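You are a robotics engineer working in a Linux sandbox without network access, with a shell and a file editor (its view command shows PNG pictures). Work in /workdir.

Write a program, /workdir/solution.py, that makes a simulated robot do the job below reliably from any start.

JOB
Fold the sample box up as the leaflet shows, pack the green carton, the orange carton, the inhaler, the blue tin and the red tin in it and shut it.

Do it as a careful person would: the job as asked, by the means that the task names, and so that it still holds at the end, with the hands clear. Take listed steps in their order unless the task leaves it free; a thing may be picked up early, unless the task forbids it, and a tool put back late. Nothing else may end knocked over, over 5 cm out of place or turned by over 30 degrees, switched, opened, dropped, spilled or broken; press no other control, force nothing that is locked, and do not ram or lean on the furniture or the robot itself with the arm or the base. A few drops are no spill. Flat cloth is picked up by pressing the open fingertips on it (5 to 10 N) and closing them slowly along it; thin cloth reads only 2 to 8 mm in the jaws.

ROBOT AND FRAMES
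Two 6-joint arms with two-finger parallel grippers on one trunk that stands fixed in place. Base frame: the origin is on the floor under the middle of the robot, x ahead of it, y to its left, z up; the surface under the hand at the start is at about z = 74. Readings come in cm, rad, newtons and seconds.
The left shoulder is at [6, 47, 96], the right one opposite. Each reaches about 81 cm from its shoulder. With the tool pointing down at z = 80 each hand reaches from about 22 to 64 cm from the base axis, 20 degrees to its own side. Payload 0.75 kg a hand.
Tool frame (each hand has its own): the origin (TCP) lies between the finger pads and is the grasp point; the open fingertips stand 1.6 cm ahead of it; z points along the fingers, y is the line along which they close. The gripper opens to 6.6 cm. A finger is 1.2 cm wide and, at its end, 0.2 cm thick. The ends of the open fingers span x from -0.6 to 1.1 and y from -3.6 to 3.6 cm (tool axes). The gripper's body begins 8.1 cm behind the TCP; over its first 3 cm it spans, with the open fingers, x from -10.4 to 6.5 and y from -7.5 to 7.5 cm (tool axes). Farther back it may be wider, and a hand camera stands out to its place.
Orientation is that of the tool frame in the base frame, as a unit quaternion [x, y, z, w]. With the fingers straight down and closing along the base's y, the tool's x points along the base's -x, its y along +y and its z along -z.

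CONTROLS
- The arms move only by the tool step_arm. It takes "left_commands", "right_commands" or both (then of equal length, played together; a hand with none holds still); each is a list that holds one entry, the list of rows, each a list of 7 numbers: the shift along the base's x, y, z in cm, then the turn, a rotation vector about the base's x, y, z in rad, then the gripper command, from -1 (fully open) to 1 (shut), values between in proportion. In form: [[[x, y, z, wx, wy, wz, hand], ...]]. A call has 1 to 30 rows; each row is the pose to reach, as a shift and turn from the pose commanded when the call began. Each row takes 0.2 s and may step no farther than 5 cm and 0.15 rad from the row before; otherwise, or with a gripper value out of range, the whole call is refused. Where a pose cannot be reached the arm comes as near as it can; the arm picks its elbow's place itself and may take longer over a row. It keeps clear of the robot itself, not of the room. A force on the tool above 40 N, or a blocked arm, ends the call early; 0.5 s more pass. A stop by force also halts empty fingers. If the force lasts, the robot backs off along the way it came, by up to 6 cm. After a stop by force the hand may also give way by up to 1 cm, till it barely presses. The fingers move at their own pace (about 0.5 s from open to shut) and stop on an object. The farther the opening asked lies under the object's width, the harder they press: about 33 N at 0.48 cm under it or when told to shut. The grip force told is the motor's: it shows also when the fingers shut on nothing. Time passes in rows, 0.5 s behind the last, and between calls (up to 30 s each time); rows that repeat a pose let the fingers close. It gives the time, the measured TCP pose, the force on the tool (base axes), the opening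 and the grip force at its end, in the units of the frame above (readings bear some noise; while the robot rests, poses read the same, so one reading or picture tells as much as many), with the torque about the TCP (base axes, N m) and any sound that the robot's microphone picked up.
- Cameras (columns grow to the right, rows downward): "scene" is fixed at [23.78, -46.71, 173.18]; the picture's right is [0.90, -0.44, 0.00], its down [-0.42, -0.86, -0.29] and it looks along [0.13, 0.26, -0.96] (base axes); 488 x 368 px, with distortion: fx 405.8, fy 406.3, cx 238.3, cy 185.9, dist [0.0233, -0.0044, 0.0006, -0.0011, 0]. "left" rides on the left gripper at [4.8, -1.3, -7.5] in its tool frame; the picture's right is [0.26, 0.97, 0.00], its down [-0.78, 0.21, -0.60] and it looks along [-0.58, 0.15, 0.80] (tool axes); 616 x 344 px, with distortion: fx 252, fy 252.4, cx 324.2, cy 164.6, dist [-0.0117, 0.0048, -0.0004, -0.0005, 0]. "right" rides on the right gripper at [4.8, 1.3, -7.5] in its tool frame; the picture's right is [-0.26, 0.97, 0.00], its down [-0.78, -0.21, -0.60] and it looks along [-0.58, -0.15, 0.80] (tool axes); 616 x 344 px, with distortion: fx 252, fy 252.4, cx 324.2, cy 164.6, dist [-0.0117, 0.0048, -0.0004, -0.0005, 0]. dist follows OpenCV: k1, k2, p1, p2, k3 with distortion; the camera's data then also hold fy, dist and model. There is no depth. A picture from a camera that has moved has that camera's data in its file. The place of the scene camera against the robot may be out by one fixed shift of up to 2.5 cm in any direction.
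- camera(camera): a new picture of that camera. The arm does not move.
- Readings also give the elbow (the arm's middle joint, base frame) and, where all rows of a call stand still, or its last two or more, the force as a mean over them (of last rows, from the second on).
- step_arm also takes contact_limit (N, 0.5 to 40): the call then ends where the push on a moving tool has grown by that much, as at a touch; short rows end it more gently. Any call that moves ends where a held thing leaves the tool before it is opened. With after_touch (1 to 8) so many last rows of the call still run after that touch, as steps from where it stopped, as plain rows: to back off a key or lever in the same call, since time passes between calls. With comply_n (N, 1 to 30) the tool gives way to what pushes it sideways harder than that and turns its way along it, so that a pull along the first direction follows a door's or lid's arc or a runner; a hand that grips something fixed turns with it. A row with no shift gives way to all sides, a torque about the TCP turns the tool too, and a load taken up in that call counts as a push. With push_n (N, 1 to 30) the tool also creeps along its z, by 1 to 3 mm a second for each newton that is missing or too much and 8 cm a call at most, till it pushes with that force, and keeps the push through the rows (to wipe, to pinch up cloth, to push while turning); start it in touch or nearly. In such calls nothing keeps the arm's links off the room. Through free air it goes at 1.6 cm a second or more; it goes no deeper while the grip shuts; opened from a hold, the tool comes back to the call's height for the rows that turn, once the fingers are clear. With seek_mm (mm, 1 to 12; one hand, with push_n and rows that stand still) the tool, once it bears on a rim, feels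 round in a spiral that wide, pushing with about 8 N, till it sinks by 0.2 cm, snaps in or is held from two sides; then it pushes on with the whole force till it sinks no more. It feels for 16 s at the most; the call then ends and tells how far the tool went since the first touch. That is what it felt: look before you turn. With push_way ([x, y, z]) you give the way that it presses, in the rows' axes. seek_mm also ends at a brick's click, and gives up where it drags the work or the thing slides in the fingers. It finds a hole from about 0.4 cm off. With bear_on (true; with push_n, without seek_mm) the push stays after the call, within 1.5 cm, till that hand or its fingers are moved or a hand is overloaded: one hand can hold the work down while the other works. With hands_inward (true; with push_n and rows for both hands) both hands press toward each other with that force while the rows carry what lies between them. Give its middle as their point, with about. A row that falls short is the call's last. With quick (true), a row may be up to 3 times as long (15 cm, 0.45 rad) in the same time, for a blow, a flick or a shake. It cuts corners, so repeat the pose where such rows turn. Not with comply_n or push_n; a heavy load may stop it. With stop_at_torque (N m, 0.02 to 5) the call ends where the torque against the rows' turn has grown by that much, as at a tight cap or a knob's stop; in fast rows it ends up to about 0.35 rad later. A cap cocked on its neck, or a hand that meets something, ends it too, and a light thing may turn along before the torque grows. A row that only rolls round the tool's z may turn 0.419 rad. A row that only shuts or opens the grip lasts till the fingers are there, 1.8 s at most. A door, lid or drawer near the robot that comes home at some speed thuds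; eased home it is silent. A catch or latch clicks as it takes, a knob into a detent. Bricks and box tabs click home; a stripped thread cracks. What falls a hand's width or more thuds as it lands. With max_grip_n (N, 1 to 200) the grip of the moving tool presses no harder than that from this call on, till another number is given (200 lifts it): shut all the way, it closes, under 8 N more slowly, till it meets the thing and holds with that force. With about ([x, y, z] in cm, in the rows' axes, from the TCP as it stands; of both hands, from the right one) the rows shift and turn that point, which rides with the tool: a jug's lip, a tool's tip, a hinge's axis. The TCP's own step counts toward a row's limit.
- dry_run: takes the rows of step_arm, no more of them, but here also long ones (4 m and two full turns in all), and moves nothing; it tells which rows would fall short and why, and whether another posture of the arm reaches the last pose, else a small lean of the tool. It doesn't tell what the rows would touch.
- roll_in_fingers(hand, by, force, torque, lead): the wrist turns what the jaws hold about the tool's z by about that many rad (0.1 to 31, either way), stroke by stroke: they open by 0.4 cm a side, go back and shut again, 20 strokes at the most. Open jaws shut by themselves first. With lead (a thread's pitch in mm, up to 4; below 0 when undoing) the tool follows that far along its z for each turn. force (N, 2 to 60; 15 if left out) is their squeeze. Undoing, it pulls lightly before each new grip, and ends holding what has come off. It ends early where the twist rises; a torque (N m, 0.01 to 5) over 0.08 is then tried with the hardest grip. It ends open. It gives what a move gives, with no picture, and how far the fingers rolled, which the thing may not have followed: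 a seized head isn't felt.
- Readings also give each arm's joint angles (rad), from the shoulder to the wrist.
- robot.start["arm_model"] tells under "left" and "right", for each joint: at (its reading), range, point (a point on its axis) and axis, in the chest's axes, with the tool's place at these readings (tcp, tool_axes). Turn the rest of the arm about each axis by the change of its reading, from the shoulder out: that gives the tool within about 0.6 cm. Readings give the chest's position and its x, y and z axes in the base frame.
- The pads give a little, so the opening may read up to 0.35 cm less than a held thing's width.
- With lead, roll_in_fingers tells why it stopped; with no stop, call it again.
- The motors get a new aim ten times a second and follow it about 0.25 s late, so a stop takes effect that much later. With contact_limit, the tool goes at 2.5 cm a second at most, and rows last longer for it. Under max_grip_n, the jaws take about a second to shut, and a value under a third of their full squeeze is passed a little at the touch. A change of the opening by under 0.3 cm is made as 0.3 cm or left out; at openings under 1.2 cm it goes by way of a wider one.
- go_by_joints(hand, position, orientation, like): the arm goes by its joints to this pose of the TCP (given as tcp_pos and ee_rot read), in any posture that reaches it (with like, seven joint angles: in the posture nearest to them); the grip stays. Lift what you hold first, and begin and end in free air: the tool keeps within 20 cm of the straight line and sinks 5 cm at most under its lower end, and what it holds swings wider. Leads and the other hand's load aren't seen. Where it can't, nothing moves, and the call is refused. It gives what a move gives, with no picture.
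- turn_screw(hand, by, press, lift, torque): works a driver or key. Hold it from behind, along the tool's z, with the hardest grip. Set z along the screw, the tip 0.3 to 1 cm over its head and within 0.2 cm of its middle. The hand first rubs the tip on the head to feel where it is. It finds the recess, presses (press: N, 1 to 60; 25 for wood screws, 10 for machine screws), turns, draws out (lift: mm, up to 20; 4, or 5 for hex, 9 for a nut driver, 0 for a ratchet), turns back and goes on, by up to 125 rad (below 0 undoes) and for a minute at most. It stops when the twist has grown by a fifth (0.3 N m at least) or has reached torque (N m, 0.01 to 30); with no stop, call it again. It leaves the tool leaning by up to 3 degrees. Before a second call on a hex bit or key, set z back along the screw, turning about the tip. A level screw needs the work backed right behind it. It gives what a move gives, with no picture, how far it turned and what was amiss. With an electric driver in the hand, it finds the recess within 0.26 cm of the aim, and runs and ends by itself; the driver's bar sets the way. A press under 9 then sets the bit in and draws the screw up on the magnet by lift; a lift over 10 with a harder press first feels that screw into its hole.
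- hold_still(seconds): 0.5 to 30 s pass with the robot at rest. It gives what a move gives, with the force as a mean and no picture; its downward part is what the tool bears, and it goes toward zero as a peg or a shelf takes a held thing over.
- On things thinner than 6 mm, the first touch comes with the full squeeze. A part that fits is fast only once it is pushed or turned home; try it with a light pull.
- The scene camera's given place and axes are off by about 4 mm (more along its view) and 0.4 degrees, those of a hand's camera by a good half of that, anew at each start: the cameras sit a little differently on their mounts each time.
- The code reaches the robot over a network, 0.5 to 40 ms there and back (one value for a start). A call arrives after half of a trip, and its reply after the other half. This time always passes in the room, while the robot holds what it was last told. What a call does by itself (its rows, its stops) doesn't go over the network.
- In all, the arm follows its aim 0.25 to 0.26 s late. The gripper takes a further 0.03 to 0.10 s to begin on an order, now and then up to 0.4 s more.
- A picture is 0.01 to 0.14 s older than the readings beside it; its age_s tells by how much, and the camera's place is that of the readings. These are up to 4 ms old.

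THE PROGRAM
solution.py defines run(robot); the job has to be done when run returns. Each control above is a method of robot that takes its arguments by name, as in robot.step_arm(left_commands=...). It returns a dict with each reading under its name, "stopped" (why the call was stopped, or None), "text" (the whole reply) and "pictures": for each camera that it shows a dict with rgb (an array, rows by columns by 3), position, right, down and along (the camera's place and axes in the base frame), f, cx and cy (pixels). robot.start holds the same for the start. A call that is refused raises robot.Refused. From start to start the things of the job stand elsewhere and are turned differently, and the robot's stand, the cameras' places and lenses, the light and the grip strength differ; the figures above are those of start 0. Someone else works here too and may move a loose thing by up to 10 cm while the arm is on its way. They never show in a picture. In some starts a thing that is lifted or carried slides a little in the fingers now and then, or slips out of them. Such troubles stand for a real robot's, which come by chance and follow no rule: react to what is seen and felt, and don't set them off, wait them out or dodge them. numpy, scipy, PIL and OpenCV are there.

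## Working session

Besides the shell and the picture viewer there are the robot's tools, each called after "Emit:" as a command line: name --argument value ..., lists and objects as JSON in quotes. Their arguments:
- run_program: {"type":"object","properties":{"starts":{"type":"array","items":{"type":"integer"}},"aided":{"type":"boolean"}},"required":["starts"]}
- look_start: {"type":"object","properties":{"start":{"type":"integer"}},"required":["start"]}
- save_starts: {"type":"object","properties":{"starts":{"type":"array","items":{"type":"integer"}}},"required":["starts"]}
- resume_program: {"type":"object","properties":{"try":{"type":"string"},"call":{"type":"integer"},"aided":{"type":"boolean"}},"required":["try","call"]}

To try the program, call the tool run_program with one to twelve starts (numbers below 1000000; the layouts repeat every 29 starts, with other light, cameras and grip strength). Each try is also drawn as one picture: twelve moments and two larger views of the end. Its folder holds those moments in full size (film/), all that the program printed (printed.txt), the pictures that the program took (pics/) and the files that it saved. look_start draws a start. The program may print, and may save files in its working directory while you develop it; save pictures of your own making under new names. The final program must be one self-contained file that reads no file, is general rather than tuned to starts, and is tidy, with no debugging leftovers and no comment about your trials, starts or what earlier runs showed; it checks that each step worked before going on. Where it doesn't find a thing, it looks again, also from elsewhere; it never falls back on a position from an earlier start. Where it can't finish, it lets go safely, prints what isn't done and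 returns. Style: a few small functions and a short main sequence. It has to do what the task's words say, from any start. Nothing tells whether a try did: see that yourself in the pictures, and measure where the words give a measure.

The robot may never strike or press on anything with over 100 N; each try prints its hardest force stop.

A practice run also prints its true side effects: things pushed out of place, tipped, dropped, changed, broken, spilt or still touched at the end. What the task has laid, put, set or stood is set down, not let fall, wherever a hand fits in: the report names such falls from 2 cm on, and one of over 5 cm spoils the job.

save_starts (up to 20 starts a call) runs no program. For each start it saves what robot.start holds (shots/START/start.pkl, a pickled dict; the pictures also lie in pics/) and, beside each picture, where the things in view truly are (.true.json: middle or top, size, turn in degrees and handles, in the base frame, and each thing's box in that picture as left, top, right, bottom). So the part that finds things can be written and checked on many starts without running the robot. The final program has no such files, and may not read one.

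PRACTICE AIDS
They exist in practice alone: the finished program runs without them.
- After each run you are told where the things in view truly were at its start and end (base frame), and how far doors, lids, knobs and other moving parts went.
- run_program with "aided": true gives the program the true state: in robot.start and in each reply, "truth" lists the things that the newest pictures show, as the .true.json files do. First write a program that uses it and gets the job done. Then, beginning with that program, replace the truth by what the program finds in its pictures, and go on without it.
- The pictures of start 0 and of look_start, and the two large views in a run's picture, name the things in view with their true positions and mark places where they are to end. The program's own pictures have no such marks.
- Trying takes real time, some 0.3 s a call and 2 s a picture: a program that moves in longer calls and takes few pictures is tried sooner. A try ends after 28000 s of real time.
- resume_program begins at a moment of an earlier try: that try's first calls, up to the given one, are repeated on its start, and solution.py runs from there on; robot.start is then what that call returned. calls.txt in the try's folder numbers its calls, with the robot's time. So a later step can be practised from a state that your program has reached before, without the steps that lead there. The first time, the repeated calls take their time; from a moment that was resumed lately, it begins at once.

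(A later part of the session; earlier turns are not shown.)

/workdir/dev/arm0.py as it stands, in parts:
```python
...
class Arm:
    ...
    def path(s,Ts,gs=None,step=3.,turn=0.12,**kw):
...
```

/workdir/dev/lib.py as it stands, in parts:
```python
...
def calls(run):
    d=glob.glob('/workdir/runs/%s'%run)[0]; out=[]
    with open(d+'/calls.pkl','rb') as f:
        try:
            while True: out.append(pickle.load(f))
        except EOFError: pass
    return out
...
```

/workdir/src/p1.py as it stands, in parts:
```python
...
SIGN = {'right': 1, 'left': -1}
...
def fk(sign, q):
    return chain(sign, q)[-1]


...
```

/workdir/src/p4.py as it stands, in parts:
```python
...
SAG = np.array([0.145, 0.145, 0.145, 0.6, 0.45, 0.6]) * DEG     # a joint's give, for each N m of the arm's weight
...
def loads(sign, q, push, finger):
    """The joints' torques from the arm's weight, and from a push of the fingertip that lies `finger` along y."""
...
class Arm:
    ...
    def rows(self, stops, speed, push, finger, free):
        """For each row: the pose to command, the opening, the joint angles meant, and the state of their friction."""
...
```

```bash
cd /workdir/dev; cat > rl.py <<'E'
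"""rolls: state at the phases"""
from lib import *
for d in sorted(g for pat in sys.argv[1:] for g in glob.glob('/workdir/runs/%s*'%pat)):
    run=d.split('/')[-1]
    if not os.path.exists(d+'/calls.pkl'): continue
    cs=calls(run); rolls=[]; last=-99
    for c in cs:
        if c[5] in('follow','press') and 'left_commands' in c[2]:
            if c[0]-last>6: rolls.append([])
            last=c[0]; rolls[-1].append(c)
    for R in rolls:
        S=[{k:int(v) for k,v in (x.split('=') for x in c[4].split('tilt ')[1].split()[1:])} for c in R]
        if S[0].get('front',0)>85: continue
        f=lambda s:'f%d t%d i%d S%d/%d E%d/%d'%tuple(s.get(k,0) for k in('front','top','inner','FS','NS','FFE','NFE'))
        F=np.array([c[3]['left_wrist_force'] for c in R]); up=next((i for i,s in enumerate(S) if s['front']>86),0)
        end=next((i for i,c in enumerate(R) if c[2].get('max_grip_n')==200),len(R)); pk=F[:end,2].argmax()
        print(run[:3]+run[9:].ljust(3),'%4.0f'%R[0][0],f(S[0]),'|',f(S[up]),'| peak',F[pk].round(),f(S[pk]),'|',f(S[-1]),'STOP' if R[-1][3]['stopped'] else '')
E
python rl.py 07 080; grep -n "def roll" -A45 fold.py | head -90
```

```text
0795    499 f43 t65 i3 S84/79 E80/75 | f87 t62 i3 S84/77 E97/104 | peak [-2.  7. 13.] f91 t66 i16 S84/84 E100/106 | f90 t82 i98 S84/90 E90/90 
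0800    631 f45 t63 i3 S81/75 E78/73 | f87 t57 i3 S81/74 E98/103 | peak [ 1.  5. 12.] f91 t67 i16 S81/84 E104/112 | f90 t70 i105 S81/89 E90/90 
0800    793 f50 t48 i61 S82/82 E80/80 | f88 t47 i53 S82/82 E92/92 | peak [-5. 14.  9.] f91 t49 i53 S82/84 E96/96 | f90 t81 i100 S82/89 E90/90 
08011   580 f41 t66 i2 S78/74 E74/69 | f87 t58 i2 S74/70 E103/105 | peak [-2. 12. 27.] f93 t58 i27 S74/83 E116/118 | f91 t70 i21 S74/86 E106/108 STOP
08011   630 f51 t68 i14 S78/78 E78/78 | f87 t57 i13 S77/78 E103/103 | peak [-3. 12. 30.] f91 t38 i66 S84/78 E103/103 | f88 t87 i62 S89/78 E90/90 STOP
08011   681 f51 t60 i33 S78/78 E78/78 | f90 t49 i31 S79/78 E105/105 | peak [ 1.  6. 16.] f91 t39 i62 S83/78 E100/100 | f90 t82 i99 S89/89 E90/90 
08014   656 f45 t8 i65 S80/74 E77/73 | f89 t6 i65 S80/71 E92/99 | peak [-6. 16. 29.] f94 t12 i74 S80/78 E111/111 | f89 t8 i76 S80/79 E89/89 STOP
08014   702 f53 t7 i82 S78/78 E79/79 | f90 t7 i73 S78/76 E95/97 | peak [-3. 15. 24.] f93 t12 i78 S78/79 E107/107 | f83 t8 i83 S78/79 E88/88 STOP
08014   754 f52 t8 i81 S79/78 E79/79 | f89 t7 i74 S79/76 E93/95 | peak [ 0. 10. 17.] f91 t8 i91 S79/80 E95/95 | f90 t58 i121 S79/88 E90/90 
08014   823 f52 t28 i79 S79/79 E79/79 | f89 t24 i70 S79/79 E91/93 | peak [-6. 20. 15.] f91 t18 i95 S79/81 E92/92 | f80 t5 i111 S79/86 E88/88 
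08025   678 f45 t65 i2 S76/80 E73/78 | f87 t60 i2 S76/77 E105/101 | peak [-5. 10. 25.] f92 t61 i29 S76/85 E112/112 | f92 t57 i38 S76/85 E112/112 STOP
08025   725 f51 t71 i17 S83/81 E81/80 | f88 t61 i16 S82/81 E99/104 | peak [-3.  9. 12.] f91 t59 i16 S83/81 E99/103 | f90 t82 i98 S90/81 E90/90 
0805    560 f30 t73 i4 S80/72 E68/74 | f89 t58 i4 S80/72 E108/108 | peak [-6. 14. 25.] f92 t62 i28 S80/85 E111/112 | f91 t62 i32 S80/86 E111/112 STOP
0805    608 f51 t69 i16 S80/78 E79/78 | f89 t58 i14 S80/77 E104/108 | peak [-2. 10. 18.] f91 t57 i39 S80/85 E102/106 | f90 t83 i98 S80/89 E90/90 
164:def roll(k,path,first=True):
165-    R=k.R; C0=shift(0,-7.16,0)@crease('front',0); C=k.tr()@C0
166-    side=pick_side(R,lambda s:[S(C,s,p,6.6,0) for p in (0,30)])
167-    for n,(v,z,p,w) in enumerate(path):
168-        T=S(C,side,p,w,v,z)
169-        if n==0 and first: travel(R,T,w,85)
170-        else: need(R.move((T,w),speed=5))
171-        k.st(R,'roll',C0)
172-def e2(a): return np.array([np.cos(a*DEG),np.sin(a*DEG)])
173-def tuck(k,p0=-44,bite=1.1,T1=214,first=True,split=True):
174-    R=k.R; C0=shift(0,-7.16,0)@crease('front',0); C=k.tr()@C0
175-    F0=k.ang('front'); top=k.ang('top'); T0=F0+top+k.ang('inner')
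176-    side=pick_side(R,lambda s:[S(C,s,p,6.6,0) for p in (-45,0,45)])
177-    def edge(F,T): return np.array([7.16,0.15])+4.9*e2(F)+0.68*e2(min(T-4,F+100))+4.69*e2(T)
178-    def hand(E,p,w,bite,gap=0):
179-        tip=E+bite*e2(p-90)-gap*e2(p); return S(C,side,p,w,*tip)
180-    E0=edge(F0,T0)
181-    travel(R,hand(E0,p0,6.6,-1.5,0.55),6.6,85); R.settle(0.15)
182-    need(R.move(hand(E0,p0,6.6,bite,0.55),speed=5)); k.st(R,'round',C0)
183-    need(R.move(0,max_grip_n=200)); k.st(R,'gripped',C0); w=R.opening()
184-    if not 4.6<w<5.9 and os.getcwd()!='/tmp/mock': raise Stop()
185-    def go(way,label):
186-        ok=R.move(*way,speed=6,holding=label not in('down','shut')); k.st(R,label,C0); need(ok)
187-    way=[hand(edge(F0+(84-F0)*f,T0+(T1-T0)*f)+(0,0.2),p0+(T1-T0)*f,w,bite) for f in fractions(8)]
188-    for i in range(4): go(way[2*i:2*i+2],'turn')
189-    E=edge(84,T1); go([hand(E,p,4.9,bite) for p in (25,10,0)],'upright')
190-    go([hand(edge(88,232),-5,3.8,bite-0.1)],'down')
191-    go([S(C,side,-8,2.4,4.9,0.8),S(C,side,0,0.9,6.3,0.9)],'shut')
192-    R.move(R.goal,rest=5); k.st(R,'held',C0)
193-    R.width=R.opening(); need(R.move(3,shift(0,0,6)@R.goal)); k.st(R,'open',C0)
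194-def pin(k,v=-3,lean=35,w=3,N=15):
195-    R=k.R; B=k.tr(); T=B@tool((0,np.sin(lean*DEG),-np.cos(lean*DEG)),X,(0,v,0.45))
196-    travel(R,shift(0,0,7)@T,w,84); need(R.move(shift(0,0,0.6)@T,free=True))
197-    need(R.press(T,T,T,force=5,speed=5)); need(R.press(T,force=N,rest=4,bear_on=True)); k.st(R,'pinned')
198:def roll2(k):
199-    L=k.L; C0=shift(0,-7.16,0)@crease('front',0); C=k.tr()@C0; F0=k.ang('front')
200-    side=pick_side(L,lambda s:[S(C,s,p,6.6,0) for p in (-45,0)])
201-    def low(P,p,w): return S(C,side,p,w,*(P-w*e2(p))),w
202-    def wall(F,r): return np.array([7.16,0.15])+r*e2(F)+0.15*e2(F-90)
203-    def go(label,*way,push=(0,0),**kw):
204-        ok=L.follow(*way,speed=6,push=C[:3,:3]@(push[0],0,push[1]),**kw); k.st(L,label,C0); need(ok)
205-    r=3.6; P=wall(F0,r)+0.75*e2(-42)
206-    travel(L,low(P+5*e2(48),-42,6.6)[0],6.6,86); L.settle(0.2)
207-    go('around',low(P,-42,6.6))
208-    go('push',*[low(wall(F,r),-43,6.6) for F in (F0,58,70)])
209-    go('push',*[low(wall(F,r),-45,6.6) for F in (80,90)])
210-    def over(T,p,rho=3.9,gap=0):
211-        U=np.array([6.48,5.05])+rho*e2(T)+0.15*e2(T-90); w=(7.3-U[0])/np.cos(p*DEG)-gap
212-        return S(C,side,p,w,*U),w
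213-    go('over',low(wall(90,r),-47,6.0),low(wall(90,r),-47,5.6))
214-    go('160',over(160,-36))
215-    go('175',over(175,-27))
216-    go('190',over(190,-20))
217-    go('205',over(205,-14))
218-    go('220',over(220,-9,gap=0.2))
219-    go('240',over(240,-3,gap=0.3))
220-    go('255',over(255,0,gap=0.4))
221-    go('270',over(270,0,gap=1),rest=5,tries=1)
222-    L.width=L.opening(); go('open',3,tries=1); go('up',shift(0,0,7)@L.goal)
223-
224-def unpin(k,a):
225-    a.move(shift(0,0,1.5)@a.pose()); a.move(shift(0,0,8)@a.goal,free=True)
226-def park(k,a):
227-    travel(a,pose(DOWN,(32,-32*a.sign,98)),6.6,90)
228-
229-def leaning(deg): return np.array([0,-np.sin(deg*DEG),-np.cos(deg*DEG)])
230-def lidframe(back,lid):
231-    a=np.zeros(len(NAMES)); a[NAMES.index('back')]=back*DEG; a[NAMES.index('lid')]=lid*DEG
232-    return panel_frames(a)[NAMES.index('lid')]
233-def hold(k,v=-1,lean=35):
234-    L=k.L; B=k.tr()
235-    f=lambda s:B@tool(leaning(lean),s*X,(-9.15,v,2.6)); T=f(pick_side(L,lambda s:[f(s)])); print('hold x axis',T[:3,0])
236-    travel(L,T@shift(0,0,-5),3,84); L.settle(0.2); need(L.move(T,0,max_grip_n=200)); need(L.press(T,force=10,rest=4,bear_on=True)); k.st(L,'held')
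237-def raise_lid(k,lean=-45,end=92):
238-    R=k.R; B=k.tr(); th=93
239-    def f(s,b,l=0): return B@lidframe(b,l)@tool(leaning(lean),s*X,(8.68+2.4*np.cos(th*DEG),-19.5,2.0))
240-    s=pick_side(R,lambda s:[f(s,0),f(s,90)]); T=f(s,0); print('x axis',T[:3,0])
241-    travel(R,T@shift(0,0,-5),3,84); R.settle(0.2); need(R.move(T,0,max_grip_n=200)); k.st(R,'pinched')
242-    for b in (20,45,70,end):
243-        need(R.move(f(s,b-10,4),f(s,b,4),speed=8,holding=True)); k.st(R,'raised')
```

```bash
cd /workdir/dev; python cl.py 080_start0 648 765 | grep " l " | cut -c1-170 | sed 's/ follow / /' | awk '$1<695 || $1>735' | head -70
```

```text
648.2 l n3  (-0.2 2.8 3.6) (-0.3 7.3 2.5) w4.67 g0 F(-1 1 1) [30.8 -13.5 -9.7 t0] front=89 top=98 inner=18 FS=81 FFE=90 FBE=67 FW=1 NS=91 NFE=92 NBE=65 STOP
650.1 l n2  (-0.0 2.8 3.8) (-0.1 7.3 2.7) w4.60 g0 F(-0 2 -0) [31.0 -13.6 -10.4 t0] top=97 inner=16 NFE=90 
650.9 l n1  (-0.0 2.8 3.8) (-0.1 7.3 2.7) w4.64 g2 F(2 -2 -1) [31.0 -13.6 -10.4 t0] inner=15 
652.5 l n1  (0.1 2.8 3.8) (0.1 7.3 2.6) w4.60 g0 F(5 -7 0) [31.0 -13.6 -10.4 t0] front=90 top=98 inner=17 
653.7 l n2  (0.1 3.5 3.8) (-0.0 7.2 3.1) w3.76 g2 F(-6 12 5) [31.0 -13.6 -10.4 t0] inner=21 
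654.4 l n1  (0.0 3.5 3.7) (-0.1 7.2 3.0) w3.76 g2 F(-5 9 9) [31.0 -13.6 -10.4 t0]  
655.2 l n1  (0.1 3.4 3.6) (0.0 7.1 2.9) w3.84 g4 F(-4 8 11) [31.0 -13.6 -10.4 t0] top=99 
656.1 l n2  (0.1 3.4 2.1) (0.1 7.2 1.7) w3.76 g1 F(-5 10 8) [31.0 -13.6 -10.4 t0] inner=40 
656.9 l n1  (0.1 3.4 1.9) (0.0 7.2 1.5) w3.76 g2 F(3 -1 7) [31.0 -13.6 -10.4 t0] inner=41 
658.4 l n2  (-0.5 3.7 0.6) (-0.6 7.2 0.5) w3.53 g2 F(-3 9 5) [31.0 -13.6 -10.4 t0] inner=48 
659.1 l n1  (-0.5 3.7 0.6) (-0.5 7.2 0.5) w3.53 g1 F(-4 8 3) [31.0 -13.6 -10.4 t0]  
660.9 l n2  (-0.5 4.9 0.7) (-0.5 7.2 0.6) w2.32 g23 F(-3 6 0) [31.0 -13.6 -9.8 t0] front=89 top=90 inner=72 STOP
662.3 l n2  (-0.3 4.6 2.1) (-0.3 7.2 2.1) w2.58 g4 F(-8 12 -3) [31.0 -13.6 -10.4 t0] top=97 inner=56 NS=90 
663.2 l n1  (-0.2 4.6 2.2) (-0.3 7.2 2.1) w2.58 g4 F(-1 1 -2) [31.1 -13.7 -10.4 t0] inner=55 
666.3 l n11 max_=200 (-0.2 5.2 2.2) (-0.3 7.2 2.1) w1.98 g30 F(-0 1 2) [31.2 -13.8 -11.0 t0] top=95 inner=65 
667.9 l n5  (-0.2 5.4 2.5) (-0.2 7.2 2.1) w1.86 g27 F(-2 3 8) [31.2 -13.8 -11.0 t0] top=94 inner=67 
669.4 l n5  (-0.1 5.2 2.2) (-0.2 7.2 2.2) w1.98 g30 F(-12 19 18) [31.2 -13.8 -11.0 t0]  
671.0 l n5  (-0.2 5.4 2.5) (-0.3 7.1 2.1) w1.82 g26 F(-2 2 15) [31.2 -13.8 -11.0 t0] top=93 inner=68 
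672.5 l n5  (-0.1 5.3 2.2) (-0.2 7.2 2.2) w1.94 g29 F(-14 21 24) [31.2 -13.9 -11.0 t0]  
674.0 l n5  (-0.1 5.5 2.4) (-0.1 7.3 2.0) w1.86 g26 F(-2 3 16) [31.2 -13.9 -11.0 t0] top=92 inner=69 
675.6 l n5  (-0.0 5.3 2.1) (-0.1 7.2 2.0) w1.94 g29 F(-13 20 26) [31.2 -13.9 -11.0 t0] inner=70 
677.2 l n5  (-0.0 5.5 2.2) (-0.0 7.3 1.7) w1.79 g23 F(-0 1 16) [31.2 -13.9 -11.0 t0] top=85 inner=80 NS=89 
678.7 l n5  (0.0 5.4 1.9) (0.0 7.2 1.8) w1.82 g26 F(-10 17 26) [31.2 -13.9 -11.0 t0] top=84 
680.4 l n5  (-0.0 5.5 1.8) (-0.0 7.2 1.4) w1.75 g22 F(4 -5 13) [31.2 -13.9 -11.0 t0] top=80 inner=87 
682.1 l n5  (-0.0 5.5 1.5) (-0.0 7.2 1.4) w1.71 g33 F(-2 6 23) [31.2 -13.9 -11.0 t0] inner=88 
683.7 l n5  (0.1 5.8 1.6) (0.1 7.2 1.2) w1.44 g33 F(13 -13 11) [31.1 -13.8 -11.0 t0] top=70 inner=105 
685.2 l n5  (0.1 6.1 1.3) (0.0 7.2 1.2) w1.14 g24 F(-3 10 25) [31.1 -13.8 -11.0 t0] front=90 
686.2 l let_go n2 max_=200 (-0.4 5.8 0.7) (-0.4 8.4 0.4) w2.62 g0 F(7 -6 10) [31.1 -13.8 -11.0 t0] inner=106 
687.3 l let_go n1  (-0.6 5.9 1.0) (-0.5 8.5 0.5) w2.66 g1 F(12 -14 2) [31.0 -13.6 -10.4 t0]  
688.8 l let_go n4  (-1.6 6.2 6.9) (-1.4 8.8 6.5) w2.62 g0 F(3 -5 -5) [30.6 -13.3 -8.6 t0]  
693.3 l let_go n3 max_=200 (-3.0 5.7 5.1) (-2.8 9.7 4.3) w4.10 g0 F(2 -4 1) [30.5 -13.3 -9.2 t0]  
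694.0 l let_go n1  (-4.6 6.0 3.6) (-4.4 10.0 2.7) w4.10 g0 F(6 -11 -5) [30.5 -13.2 -9.2 t0]  
735.2 l n3  (0.2 2.5 4.7) (0.1 7.3 3.0) w5.09 g1 F(-6 14 4) [30.4 -13.2 -9.2 t0] front=87 FFE=90 
736.0 l n1  (0.2 2.5 4.7) (0.1 7.3 3.0) w5.09 g1 F(0 5 6) [30.4 -13.2 -9.2 t0]  
736.8 l n1  (0.2 2.5 4.7) (0.1 7.3 3.0) w5.09 g1 F(1 5 5) [30.4 -13.2 -9.2 t0]  
737.9 l n3  (0.1 2.9 3.5) (-0.0 7.3 2.4) w4.60 g2 F(-5 14 3) [30.3 -13.2 -9.2 t0] front=86 FFE=89 
739.5 l n2  (-0.4 3.5 2.6) (-0.5 7.3 2.0) w3.84 g3 F(-8 17 7) [30.4 -13.3 -9.2 t0] front=88 top=69 inner=68 FFE=91 
740.2 l n1  (-0.4 3.5 2.5) (-0.4 7.3 2.0) w3.84 g5 F(-9 21 7) [30.4 -13.3 -9.2 t0] front=89 
741.0 l n1  (-0.3 3.3 2.5) (-0.4 7.2 2.0) w3.88 g6 F(-10 21 6) [30.4 -13.3 -9.2 t0] front=90 inner=67 FFE=93 
741.9 l n2  (-0.1 3.4 1.7) (-0.1 7.2 1.5) w3.84 g4 F(-9 19 6) [30.4 -13.3 -9.2 t0] front=88 top=74 FS=88 FFE=90 NS=88 
742.7 l n1  (-0.1 3.4 1.6) (-0.1 7.2 1.4) w3.84 g4 F(-7 17 6) [30.4 -13.3 -9.2 t0] top=75 
744.1 l n2  (0.2 3.7 0.9) (0.1 7.3 1.0) w3.61 g2 F(-3 7 -0) [30.4 -13.3 -9.2 t0] top=78 FFE=89 STOP
745.6 l n2  (0.2 3.7 0.6) (0.2 7.4 0.6) w3.65 g2 F(2 -2 0) [30.4 -13.3 -9.2 t0] front=86 top=59 inner=82 
746.9 l n1  (0.1 3.7 0.7) (0.2 7.3 0.7) w3.61 g9 F(5 -5 -0) [30.4 -13.3 -9.2 t0] front=85 top=58 FS=89 NS=89 
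747.9 l n2  (0.1 4.1 0.6) (0.2 7.3 0.6) w3.15 g30 F(18 -33 -10) [30.1 -13.1 -8.6 t0] front=86 top=38 inner=107 
748.7 l n1  (0.1 4.1 0.6) (0.2 7.2 0.6) w3.12 g29 F(-1 5 -0) [30.1 -13.0 -8.6 t0] top=36 inner=109 STOP
749.7 l let_go n2 max_=200 (0.4 3.2 1.4) (0.5 7.8 1.4) w4.60 g1 F(1 -2 -8) [30.1 -13.0 -8.6 t0] front=78 top=56 inner=60 FS=87 FFE=88 NS=87 
750.5 l let_go n1  (0.5 2.9 3.3) (0.5 7.6 3.2) w4.67 g2 F(4 -7 -9) [30.2 -12.9 -8.6 t6] front=74 top=54 inner=56 back=6 FS=85 FFE=87 NS=85 
752.1 l let_go n4  (0.4 3.5 5.6) (0.5 8.1 5.8) w4.64 g1 F(3 -6 0) [30.1 -12.2 -8.6 t12] front=65 top=40 inner=67 back=7 FS=83 FFE=85 NS=82 STOP
753.3 l let_go n2 max_=200 (0.7 3.6 5.6) (0.9 9.8 6.0) w6.16 g0 F(-12 16 -3) [30.3 -13.3 -9.8 t0] front=50 top=48 inner=61 FS=82 FFE=80 
754.2 l let_go n1  (0.5 4.1 5.9) (0.7 10.2 6.5) w6.16 g0 F(5 -4 -16) [30.3 -13.3 -9.8 t0]  
755.8 l let_go n4  (0.1 5.7 8.3) (0.5 11.8 9.5) w6.16 g0 F(5 -8 2) [30.3 -13.3 -9.8 t0]  STOP
756.9 l let_go n3 max_=200 (2.3 5.6 8.7) (3.0 12.0 9.9) w6.54 g0 F(-13 18 -4) [30.3 -13.3 -9.8 t0]  
757.8 l let_go n1  (2.2 6.1 9.9) (3.0 12.5 11.2) w6.54 g0 F(-8 13 -18) [30.3 -13.3 -9.8 t0]  
758.9 l let_go n4  (1.7 7.3 11.8) (2.5 13.6 13.5) w6.54 g0 F(-4 7 -34) [30.3 -13.3 -9.8 t0]  
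```

```bash
cd /workdir/dev; python cl.py 080_start25 744 760 | grep " l " | cut -c1-170 | sed 's/ follow / /'; echo;  python cl.py 080_start5 640 668 | grep " l " | cut -c1-170 | sed 's/ follow / /'; python cl.py 080_start0 820 838 | grep " l " | cut -c1-170 | sed 's/ follow / /'
```

```text
744.0 l n2  (-0.2 3.4 2.9) (-0.3 7.0 2.3) w3.68 g4 F(-4 17 9) [39.3 -8.5 14.5 t0] front=90 top=98 inner=32 FS=90 FFE=90 FBE=71 FW=1 NS=81 NFE=91 NBE=65 NW=1 
744.7 l n1  (-0.1 3.4 2.8) (-0.2 7.1 2.2) w3.74 g6 F(-4 19 11) [39.3 -8.6 14.5 t0] inner=33 NFE=90 
746.1 l n2  (-0.2 3.2 1.7) (-0.3 7.1 1.4) w3.90 g4 F(2 -3 5) [39.3 -8.6 14.5 t0] top=99 inner=41 
747.0 l n1  (-0.2 3.4 1.5) (-0.3 7.2 1.2) w3.84 g2 F(1 -1 4) [39.3 -8.6 14.5 t0] top=98 inner=43 
748.1 l n2  (-0.2 3.6 1.0) (-0.3 7.1 0.9) w3.50 g2 F(-2 14 5) [39.3 -8.6 14.5 t0] top=99 inner=48 
749.1 l n1  (-0.2 3.7 0.9) (-0.3 7.2 0.8) w3.52 g2 F(1 -2 4) [39.3 -8.6 14.5 t0]  
750.2 l n2  (-0.4 4.5 0.6) (-0.4 7.2 0.5) w2.68 g6 F(5 -20 -6) [39.3 -8.5 14.5 t0] top=98 inner=60 
750.9 l n1  (-0.4 4.5 0.7) (-0.4 7.1 0.6) w2.66 g5 F(6 -22 -7) [39.3 -8.5 14.5 t0] front=89 
754.1 l n11 max_=200 (-0.4 6.2 0.7) (-0.4 7.0 0.6) w0.80 g33 F(0 -4 -7) [39.3 -8.5 14.5 t0] front=90 top=71 inner=109 
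755.6 l n5  (-0.3 6.0 0.7) (-0.3 7.1 0.5) w1.14 g33 F(4 -21 -6) [39.0 -8.2 13.9 t0] inner=108 
757.2 l n5  (-0.3 6.3 0.5) (-0.4 7.1 0.5) w0.82 g33 F(-5 20 3) [39.0 -8.2 13.3 t0] top=82 inner=98 
758.1 l let_go n2 max_=200 (-0.3 5.4 0.7) (-0.4 7.7 0.8) w2.32 g0 F(2 -11 -4) [39.0 -8.2 13.3 t0] inner=97 
758.8 l let_go n1  (-0.2 5.0 2.7) (-0.2 7.3 2.8) w2.32 g0 F(1 -3 -6) [39.0 -8.2 13.3 t0]  

640.7 l n2  (0.4 3.1 1.7) (0.3 6.6 1.7) w3.51 g2 F(-5 20 0) [37.8 -10.6 8.6 t0] front=89 top=97 inner=47 FS=80 FFE=90 FBE=69 FW=1 NS=90 NFE=90 NBE=65 NW=1 
641.4 l n1  (0.4 3.1 1.6) (0.3 6.6 1.6) w3.51 g3 F(3 -9 4) [37.8 -10.6 8.6 t0] top=98 inner=48 
642.5 l n2  (0.2 3.9 1.4) (0.1 6.5 1.3) w2.64 g2 F(5 -18 0) [37.7 -10.5 8.6 t0] inner=59 
643.2 l n1  (0.2 3.9 1.3) (0.1 6.6 1.2) w2.63 g2 F(5 -19 -0) [37.7 -10.5 8.6 t0]  
646.0 l n11 max_=200 (0.1 4.3 1.3) (0.1 6.5 1.2) w2.25 g25 F(6 -19 0) [37.7 -10.5 9.2 t0] top=95 inner=65 
647.5 l n5  (0.1 4.5 1.8) (0.1 6.5 1.3) w2.13 g22 F(4 -14 0) [37.7 -10.5 9.2 t0] top=94 inner=66 
649.0 l n5  (0.0 4.3 1.4) (0.0 6.5 1.3) w2.20 g24 F(-3 11 12) [37.7 -10.5 9.2 t0]  
651.0 l n5  (0.1 4.5 1.8) (0.1 6.6 1.3) w2.07 g26 F(1 -7 6) [37.7 -10.5 9.2 t0] top=93 inner=68 
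652.5 l n5  (0.0 4.3 1.5) (-0.0 6.5 1.4) w2.15 g27 F(-5 15 19) [37.7 -10.5 9.2 t0] top=92 
654.1 l n5  (0.1 4.7 1.5) (0.1 6.5 1.1) w1.81 g26 F(-1 -5 8) [37.7 -10.5 9.2 t0] top=82 inner=85 
655.6 l n5  (0.1 4.7 1.1) (0.1 6.5 1.0) w1.82 g26 F(-5 14 20) [37.7 -10.5 9.2 t0] top=81 inner=86 
657.1 l n5  (0.1 4.9 1.1) (0.1 6.5 0.7) w1.66 g22 F(3 -15 5) [37.7 -10.5 9.2 t0] top=75 inner=96 NS=89 
658.6 l n5  (0.1 4.9 0.8) (0.1 6.5 0.7) w1.56 g19 F(-3 8 16) [37.7 -10.5 9.2 t0]  
660.1 l n5  (0.0 4.9 0.9) (0.1 6.4 0.5) w1.59 g19 F(5 -19 2) [37.5 -10.2 9.2 t0] top=72 inner=101 
662.2 l n5  (0.1 5.4 0.5) (0.1 6.4 0.5) w0.96 g26 F(-3 -2 18) [37.4 -10.2 9.2 t0] front=90 top=70 inner=109 
663.7 l n5  (0.1 5.1 0.6) (0.1 6.5 0.2) w1.47 g26 F(5 -22 1) [37.3 -10.0 8.0 t0] top=74 inner=104 NS=88 
665.2 l n5  (0.1 5.6 0.4) (0.1 6.4 0.4) w0.85 g27 F(-8 16 15) [37.3 -9.9 7.5 t0] top=83 inner=98 NS=89 
666.1 l let_go n2 max_=200 (0.4 5.0 0.5) (0.4 7.3 0.3) w2.29 g0 F(2 -11 2) [37.3 -9.9 7.5 t0] front=89 inner=96 
667.0 l let_go n1  (0.6 5.5 0.6) (0.6 7.9 0.4) w2.37 g2 F(3 -17 -7) [37.3 -9.9 7.5 t0] front=90 top=85 
820.9 l n2  (0.2 3.9 1.2) (0.1 7.4 1.1) w3.53 g5 F(-1 6 5) [30.5 -13.5 -11.0 t0] front=88 top=73 inner=73 FS=82 FFE=89 FBE=67 FW=1 NS=88 NFE=89 NBE=64 
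821.7 l n1  (0.1 3.9 1.1) (0.1 7.4 1.0) w3.53 g4 F(1 2 5) [30.5 -13.5 -11.0 t0]  
823.6 l n2  (-0.4 4.7 0.6) (-0.5 7.4 0.6) w2.62 g2 F(-2 4 0) [30.5 -13.5 -10.4 t0] top=78 inner=82 FFE=90 NFE=90 STOP
824.8 l n2  (0.1 4.8 1.8) (0.1 7.3 1.8) w2.58 g2 F(-1 2 -6) [30.6 -13.5 -11.0 t0] top=77 inner=80 NFE=89 
825.5 l n1  (0.1 4.7 1.8) (0.1 7.4 1.8) w2.62 g2 F(-1 1 -5) [30.6 -13.5 -11.0 t0] inner=79 
828.4 l n11 max_=200 (0.1 5.9 1.7) (0.1 7.3 1.7) w1.37 g25 F(2 -2 0) [30.7 -13.6 -11.0 t0] front=90 top=71 inner=101 NFE=91 
829.9 l n5  (0.1 6.1 1.8) (0.1 7.3 1.6) w1.22 g33 F(9 -12 1) [30.7 -13.6 -11.0 t0] top=69 inner=108 NFE=90 
831.7 l n5  (0.1 6.4 1.7) (0.1 7.3 1.7) w0.91 g29 F(-9 16 13) [30.6 -13.6 -11.0 t0] inner=109 
833.3 l n5  (0.0 6.0 1.7) (0.0 7.3 1.4) w1.25 g32 F(11 -13 -0) [30.6 -13.5 -11.0 t0] top=71 inner=108 
834.9 l n5  (0.1 6.4 1.5) (0.1 7.2 1.4) w0.84 g33 F(-8 16 16) [30.5 -13.4 -11.0 t0] top=81 inner=100 NS=89 
835.8 l let_go n2 max_=200 (-0.6 5.5 0.5) (-0.7 7.8 0.5) w2.32 g0 F(8 -13 -5) [30.5 -13.4 -11.0 t0] inner=98 
836.8 l let_go n1  (-1.6 5.3 1.0) (-1.6 7.6 0.8) w2.32 g0 F(8 -13 -6) [30.5 -13.4 -11.0 t0]  
```

```bash
cd /workdir/dev; cat > st.py <<'E'
from lib import *
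n=0
for d in sorted(glob.glob('/workdir/runs/080*')):
    cs=calls(d.split('/')[-1])
    for i,c in enumerate(cs[:-1]):
        s=c[3]['stopped']
        if s and cs[i+1][2].keys()&c[2].keys()&{'left_commands','right_commands'} and c[5]=='follow':
            side='left' if 'left_commands' in c[2] else 'right'
            nx=cs[i+1]; rows=np.array(nx[2][side+'_commands'][0]); p0=np.array(c[3][side+'_tcp_pos']); p1=np.array(nx[3][side+'_tcp_pos'])
            print(d[-7:],'%.1f'%c[0],'n',len(c[2][side+'_commands'][0]),s[:260]); print('     next cmd',rows[-1][:3],'moved',p1-p0)
E
python st.py | cut -c1-330 | head -50
```

```text
_start0 648.2 n 3 stopped in row 3 (left hand): the held thing left the tool; the commanded pose is now the measured one
     next cmd [ 0.43 -0.54  0.75] moved [ 0.44 -0.11  0.22]
_start0 660.9 n 2 stopped in row 2 (left hand): the held thing left the tool; the commanded pose is now the measured one
     next cmd [ 0.77 -0.85  2.78] moved [ 0.3  -0.17  1.55]
_start0 744.1 n 2 stopped in row 2 (left hand): the held thing left the tool; the commanded pose is now the measured one
     next cmd [-0.12 -0.46  0.78] moved [ 0.05  0.02 -0.29]
_start0 748.7 n 1 stopped in row 1 (left hand): the force on the tool passed its limit at 40 N (the readings are from after the stop); the commanded pose is now the measured one
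     next cmd [ 0.5  -0.78  2.56] moved [ 0.33 -0.22  0.8 ]
_start0 813.7 n 2 stopped in row 2 (left hand): the held thing left the tool; the commanded pose is now the measured one
     next cmd [-0.   -0.79  0.55] moved [ 0.21 -0.15 -0.01]
_start0 823.6 n 2 stopped in row 2 (left hand): the held thing left the tool; the commanded pose is now the measured one
     next cmd [ 0.83 -0.77  2.77] moved [ 0.63 -0.13  1.14]
start11 599.3 n 3 stopped in row 3 (left hand): the force on the tool passed its limit at 40 N (the readings are from after the stop); the commanded pose is now the measured one
     next cmd [ 0.18 -0.54  0.89] moved [ 0.12 -0.09  0.3 ]
start11 651.6 n 2 stopped in row 2 (left hand): the force on the tool passed its limit at 40 N (the readings are from after the stop); the commanded pose is now the measured one
     next cmd [ 0.19 -0.56  0.86] moved [-0.07 -0.38  0.31]
start11 709.4 n 2 stopped in row 2 (left hand): the held thing left the tool; the commanded pose is now the measured one
     next cmd [ 0.07 -0.46  0.7 ] moved [ 0.   -0.07 -0.41]
start14 671.6 n 3 stopped in row 3 (left hand): the force on the tool passed its limit at 40 N (the readings are from after the stop); the commanded pose is now the measured one
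     next cmd [ 0.17 -0.55  0.83] moved [ 0.16  0.1  -0.02]
start14 721.7 n 3 stopped in row 3 (left hand): the force on the tool passed its limit at 40 N (the readings are from after the stop); the commanded pose is now the measured one
     next cmd [ 0.17 -0.55  0.84] moved [ 0.12 -0.07  0.2 ]
start14 776.6 n 2 stopped in row 1 (left hand): the held thing left the tool; the commanded pose is now the measured one
     next cmd [ 1.01 -0.47  1.18] moved [ 0.05  0.08 -0.08]
start25 696.4 n 2 stopped in row 2 (left hand): the force on the tool passed its limit at 40 N (the readings are from after the stop); the commanded pose is now the measured one
     next cmd [ 0.23 -0.51  0.8 ] moved [0.2  0.11 0.08]
_start5 578.7 n 2 stopped in row 2 (left hand): the force on the tool passed its limit at 40 N (the readings are from after the stop); the commanded pose is now the measured one
     next cmd [ 0.2  -0.52  0.82] moved [0.18 0.1  0.07]
_start5 631.5 n 2 stopped in row 2 (left hand): the held thing left the tool; the commanded pose is now the measured one
     next cmd [ 1.37 -0.5   1.72] moved [ 0.7  -0.02  0.81]
_start5 635.2 n 1 stopped in row 1 (left hand): the held thing left the tool; the commanded pose is now the measured one
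     next cmd [ 0.49 -0.49  0.74] moved [0.   0.01 0.  ]
_start5 639.6 n 2 stopped in row 2 (left hand): the held thing left the tool; the commanded pose is now the measured one
     next cmd [-0.37 -0.25  0.14] moved [-0.09  0.04  0.18]
```

```bash
cd /workdir/dev; cat > st2.py <<'E'
from lib import *
run,t0,t1=sys.argv[1],float(sys.argv[2]),float(sys.argv[3]); cmd=None
for c in calls(run):
    if 'left_commands' not in c[2]: continue
    rows=np.array(c[2]['left_commands'][0]); p=np.array(c[3]['left_tcp_pos'])
    if cmd is not None: cmd=cmd+rows[-1][:3]
    if t0<c[0]<t1 and cmd is not None:
        q=np.delete(c[3]['left_joint angles'],2); sag=fk(-1,q-SAG*loads(-1,q,np.zeros(3),0)[0])[:3,3]-fk(-1,q)[:3,3]
        print('%.1f'%c[0],c[5],len(rows),'row',rows[-1][:3],'lead',cmd-p,'sag',sag,'tcp',p,'fk',fk(-1,q)[:3,3],'F',c[3]['left_wrist_force'],bool(c[3]['stopped']))
    if c[3]['stopped']: cmd=p
E
python st2.py 080_start0 648 668
```

```text
650.1 follow 2 row [ 0.43 -0.54  0.75] lead [-0.01 -0.43  0.53] sag [ 0.28 -0.63  1.69] tcp [32.13 -7.54 78.79] fk [32.14 -7.58 78.72] F [0.1, 1.7, -0.1] False
650.9 follow 1 row [-0.12  0.08 -0.2 ] lead [-0.14 -0.32  0.31] sag [ 0.28 -0.63  1.69] tcp [32.13 -7.57 78.81] fk [32.15 -7.59 78.73] F [1.4, -2.0, -0.6] False
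652.5 follow 1 row [-0.12  0.09 -0.2 ] lead [-0.39 -0.23  0.28] sag [ 0.28 -0.63  1.69] tcp [32.26 -7.56 78.64] fk [32.3  -7.62 78.65] F [3.6, -7.9, 0.1] False
653.7 follow 2 row [-0.28  0.17 -0.74] lead [-0.63 -0.27 -0.67] sag [ 0.26 -0.62  1.69] tcp [32.22 -7.35 78.85] fk [32.21 -7.4  78.89] F [-4.0, 12.6, 4.7] False
654.4 follow 1 row [-0.1  -0.   -0.39] lead [-0.72 -0.23 -1.05] sag [ 0.26 -0.62  1.69] tcp [32.2  -7.39 78.85] fk [32.16 -7.4  78.79] F [-3.4, 9.8, 8.6] False
655.2 follow 1 row [-0.1  -0.   -0.39] lead [-0.84 -0.19 -1.33] sag [ 0.26 -0.63  1.69] tcp [32.23 -7.44 78.74] fk [32.2  -7.48 78.71] F [-2.4, 8.8, 10.8] False
656.1 follow 2 row [-0.15  0.01 -1.23] lead [-1.02 -0.08 -1.26] sag [ 0.27 -0.65  1.71] tcp [32.26 -7.53 77.43] fk [32.23 -7.54 77.4 ] F [-3.0, 10.9, 8.0] False
656.9 follow 1 row [-0.24  0.07 -0.3 ] lead [-1.23 -0.03 -1.41] sag [ 0.27 -0.66  1.71] tcp [32.23 -7.51 77.29] fk [32.2  -7.55 77.22] F [2.9, -1.4, 7.4] False
658.4 follow 2 row [-0.23  0.12 -0.76] lead [-0.82 -0.02 -0.96] sag [ 0.27 -0.68  1.7 ] tcp [31.59 -7.4  76.08] fk [31.6  -7.4  76.04] F [-1.9, 9.1, 5.4] False
659.1 follow 1 row [ 0.19 -0.01  0.24] lead [-0.62 -0.04 -0.73] sag [ 0.27 -0.68  1.7 ] tcp [31.59 -7.39 76.09] fk [31.63 -7.41 76.07] F [-2.9, 9.1, 2.8] False
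660.9 follow 2 row [0.62 0.24 1.92] lead [-0.04 -0.34  1.12] sag [ 0.28 -0.67  1.68] tcp [31.63 -6.85 76.16] fk [31.7  -6.83 76.15] F [-2.4, 6.3, 0.5] True
662.3 follow 2 row [ 0.77 -0.85  2.78] lead [ 0.47 -0.68  1.23] sag [ 0.27 -0.63  1.7 ] tcp [31.93 -7.02 77.71] fk [31.93 -7.05 77.66] F [-5.7, 13.6, -3.1] False
663.2 follow 1 row [ 0.01  0.04 -0.4 ] lead [ 0.32 -0.54  0.78] sag [ 0.27 -0.63  1.71] tcp [32.09 -7.12 77.76] fk [32.07 -7.13 77.67] F [-0.6, 1.6, -2.3] False
666.3 follow 11 row [ 0.02  0.42 -0.42] lead [ 0.16 -0.33  0.43] sag [ 0.27 -0.63  1.7 ] tcp [32.28 -6.91 77.69] fk [32.25 -6.96 77.67] F [-0.1, 0.6, 1.6] False
667.9 follow 5 row [-0.05  0.46 -0.55] lead [-0.03 -0.25 -0.2 ] sag [ 0.28 -0.65  1.64] tcp [32.41 -6.53 77.77] fk [32.44 -6.54 77.74] F [-1.6, 3.1, 7.6] False
```

```bash
cd /workdir/dev; cat > st3.py <<'E'
from lib import *
for d in sorted(glob.glob('/workdir/runs/080*')):
  for side,sg in SIGN.items():
    cmd=None; out=[]; run=d.split('/')[-1]
    for c in calls(run):
        if side+'_commands' not in c[2]: continue
        rows=np.array(c[2][side+'_commands'][0]); p=np.array(c[3][side+'_tcp_pos'])
        if cmd is not None:
            cmd=cmd+rows[-1][:3]
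            q=np.delete(c[3][side+'_joint angles'],2); sag=fk(sg,q-SAG*loads(sg,q,np.zeros(3),0)[0])[:3,3]-fk(sg,q)[:3,3]
            if 'push_n' in c[2]: cmd=None
            elif c[5] in('travel','let_go','settle','stroke'): out.append('%s %.1f/%.1f'%(c[5][:2],(cmd-p)[2],sag[2]))
        if c[3]['stopped'] or cmd is None:
            if len(out)>1: print(run[9:],side[0],kind,' '.join(out[:12]))
            out=[]
        if c[3]['stopped']: cmd=p; kind='%.0f %s'%(c[0],'force' if 'force' in c[3]['stopped'] else 'left')
E
python st3.py
```

```text
0 l 661 left le -1.8/1.6 le -1.3/1.5 le 1.1/1.5 le -0.4/1.4 le 0.7/1.4 le 1.1/1.4 tr -1.1/1.1 tr -1.0/1.4 se 1.2/1.4 se 1.2/1.4 se 1.2/1.4 se 1.2/1.4
0 l 749 force le 1.8/1.7 le 2.3/1.7 le 8.2/1.7
0 l 752 force le 0.7/1.7 le 4.1/1.7 le 9.2/1.6
0 l 756 force le 0.4/1.7 le 3.4/1.7 le 8.9/1.6 tr 1.2/1.6 tr -1.4/1.2 tr -1.4/1.3 se -0.9/1.3 se -0.9/1.3 se -0.9/1.3 se -0.9/1.3
0 l 824 left le 1.0/1.6 le 1.1/1.6 le 1.3/1.6 tr -0.6/0.6 tr -0.8/0.6 tr -0.7/0.7 tr -0.5/0.7 tr -0.7/0.6 tr -0.9/1.6 se -0.3/1.6 se -0.3/1.6
11 l 599 force le 0.6/1.8 le 1.6/1.8 le 1.6/1.8 tr -1.2/1.3 tr -0.9/1.5 se -0.6/1.5 se -0.9/1.4 se -0.6/1.5 se -0.9/1.4
11 l 652 force le 0.5/1.7 le 2.4/1.8 le 1.4/1.8 tr -1.0/1.3 tr -1.1/1.4 se -0.6/1.5 se -0.5/1.5
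11 l 709 left le 0.6/1.7 le 0.9/1.7 le 1.5/1.7 tr -0.7/0.6 tr -0.8/0.6 tr -0.9/0.6 tr -0.8/0.6 tr -1.0/1.7 se -0.5/1.7 se 1.2/1.7 se -0.6/1.7 se -0.5/1.7
14 r 136 force le -0.4/0.5 le 0.9/0.5 le 1.0/0.5 tr 0.1/0.6 st 0.3/0.6
14 r 559 force le -0.5/0.6 le 1.0/0.6 le 0.9/0.6 tr 0.0/0.6 st 0.3/0.6
14 l 672 force le 0.9/1.6 le 1.7/1.7 le 1.3/1.7 tr -1.3/1.2 tr -1.0/1.3 se -0.7/1.3 se -0.8/1.3 se -1.1/1.3
14 l 722 force le 0.6/1.7 le 1.1/1.7 le 0.6/1.7 tr -2.2/1.2 tr -2.0/1.3 se -1.5/1.3 se -1.6/1.3 se -2.1/1.3 se -2.0/1.3
21 r 531 force le 0.1/1.1 le 0.5/1.1 le 0.6/1.1 tr -1.3/1.0 st -1.3/1.0
25 r 600 force le -0.1/1.1 le 1.0/1.1 le 1.4/1.2 tr -0.4/1.2 st -0.5/1.2
25 l 696 force le 0.7/1.6 le 1.6/1.6 le 1.6/1.6 tr -1.0/1.1 tr -0.9/1.2 se -0.9/1.2 se -0.7/1.2 le 1.0/1.6 le 1.6/1.6 le 1.5/1.6 tr -0.6/0.5 tr -0.6/0.5
5 l 579 force le 0.8/1.6 le 2.4/1.7 le 1.7/1.7 tr -0.9/1.2 tr -1.0/1.3 se -0.5/1.3
5 l 640 left le -0.1/1.6 le 1.1/1.6 le 1.3/1.6 tr -0.8/0.6 tr -0.7/0.5 tr -0.8/0.6 tr -0.9/1.6 se -0.4/1.6 se 0.4/1.7 se 1.1/1.6
```

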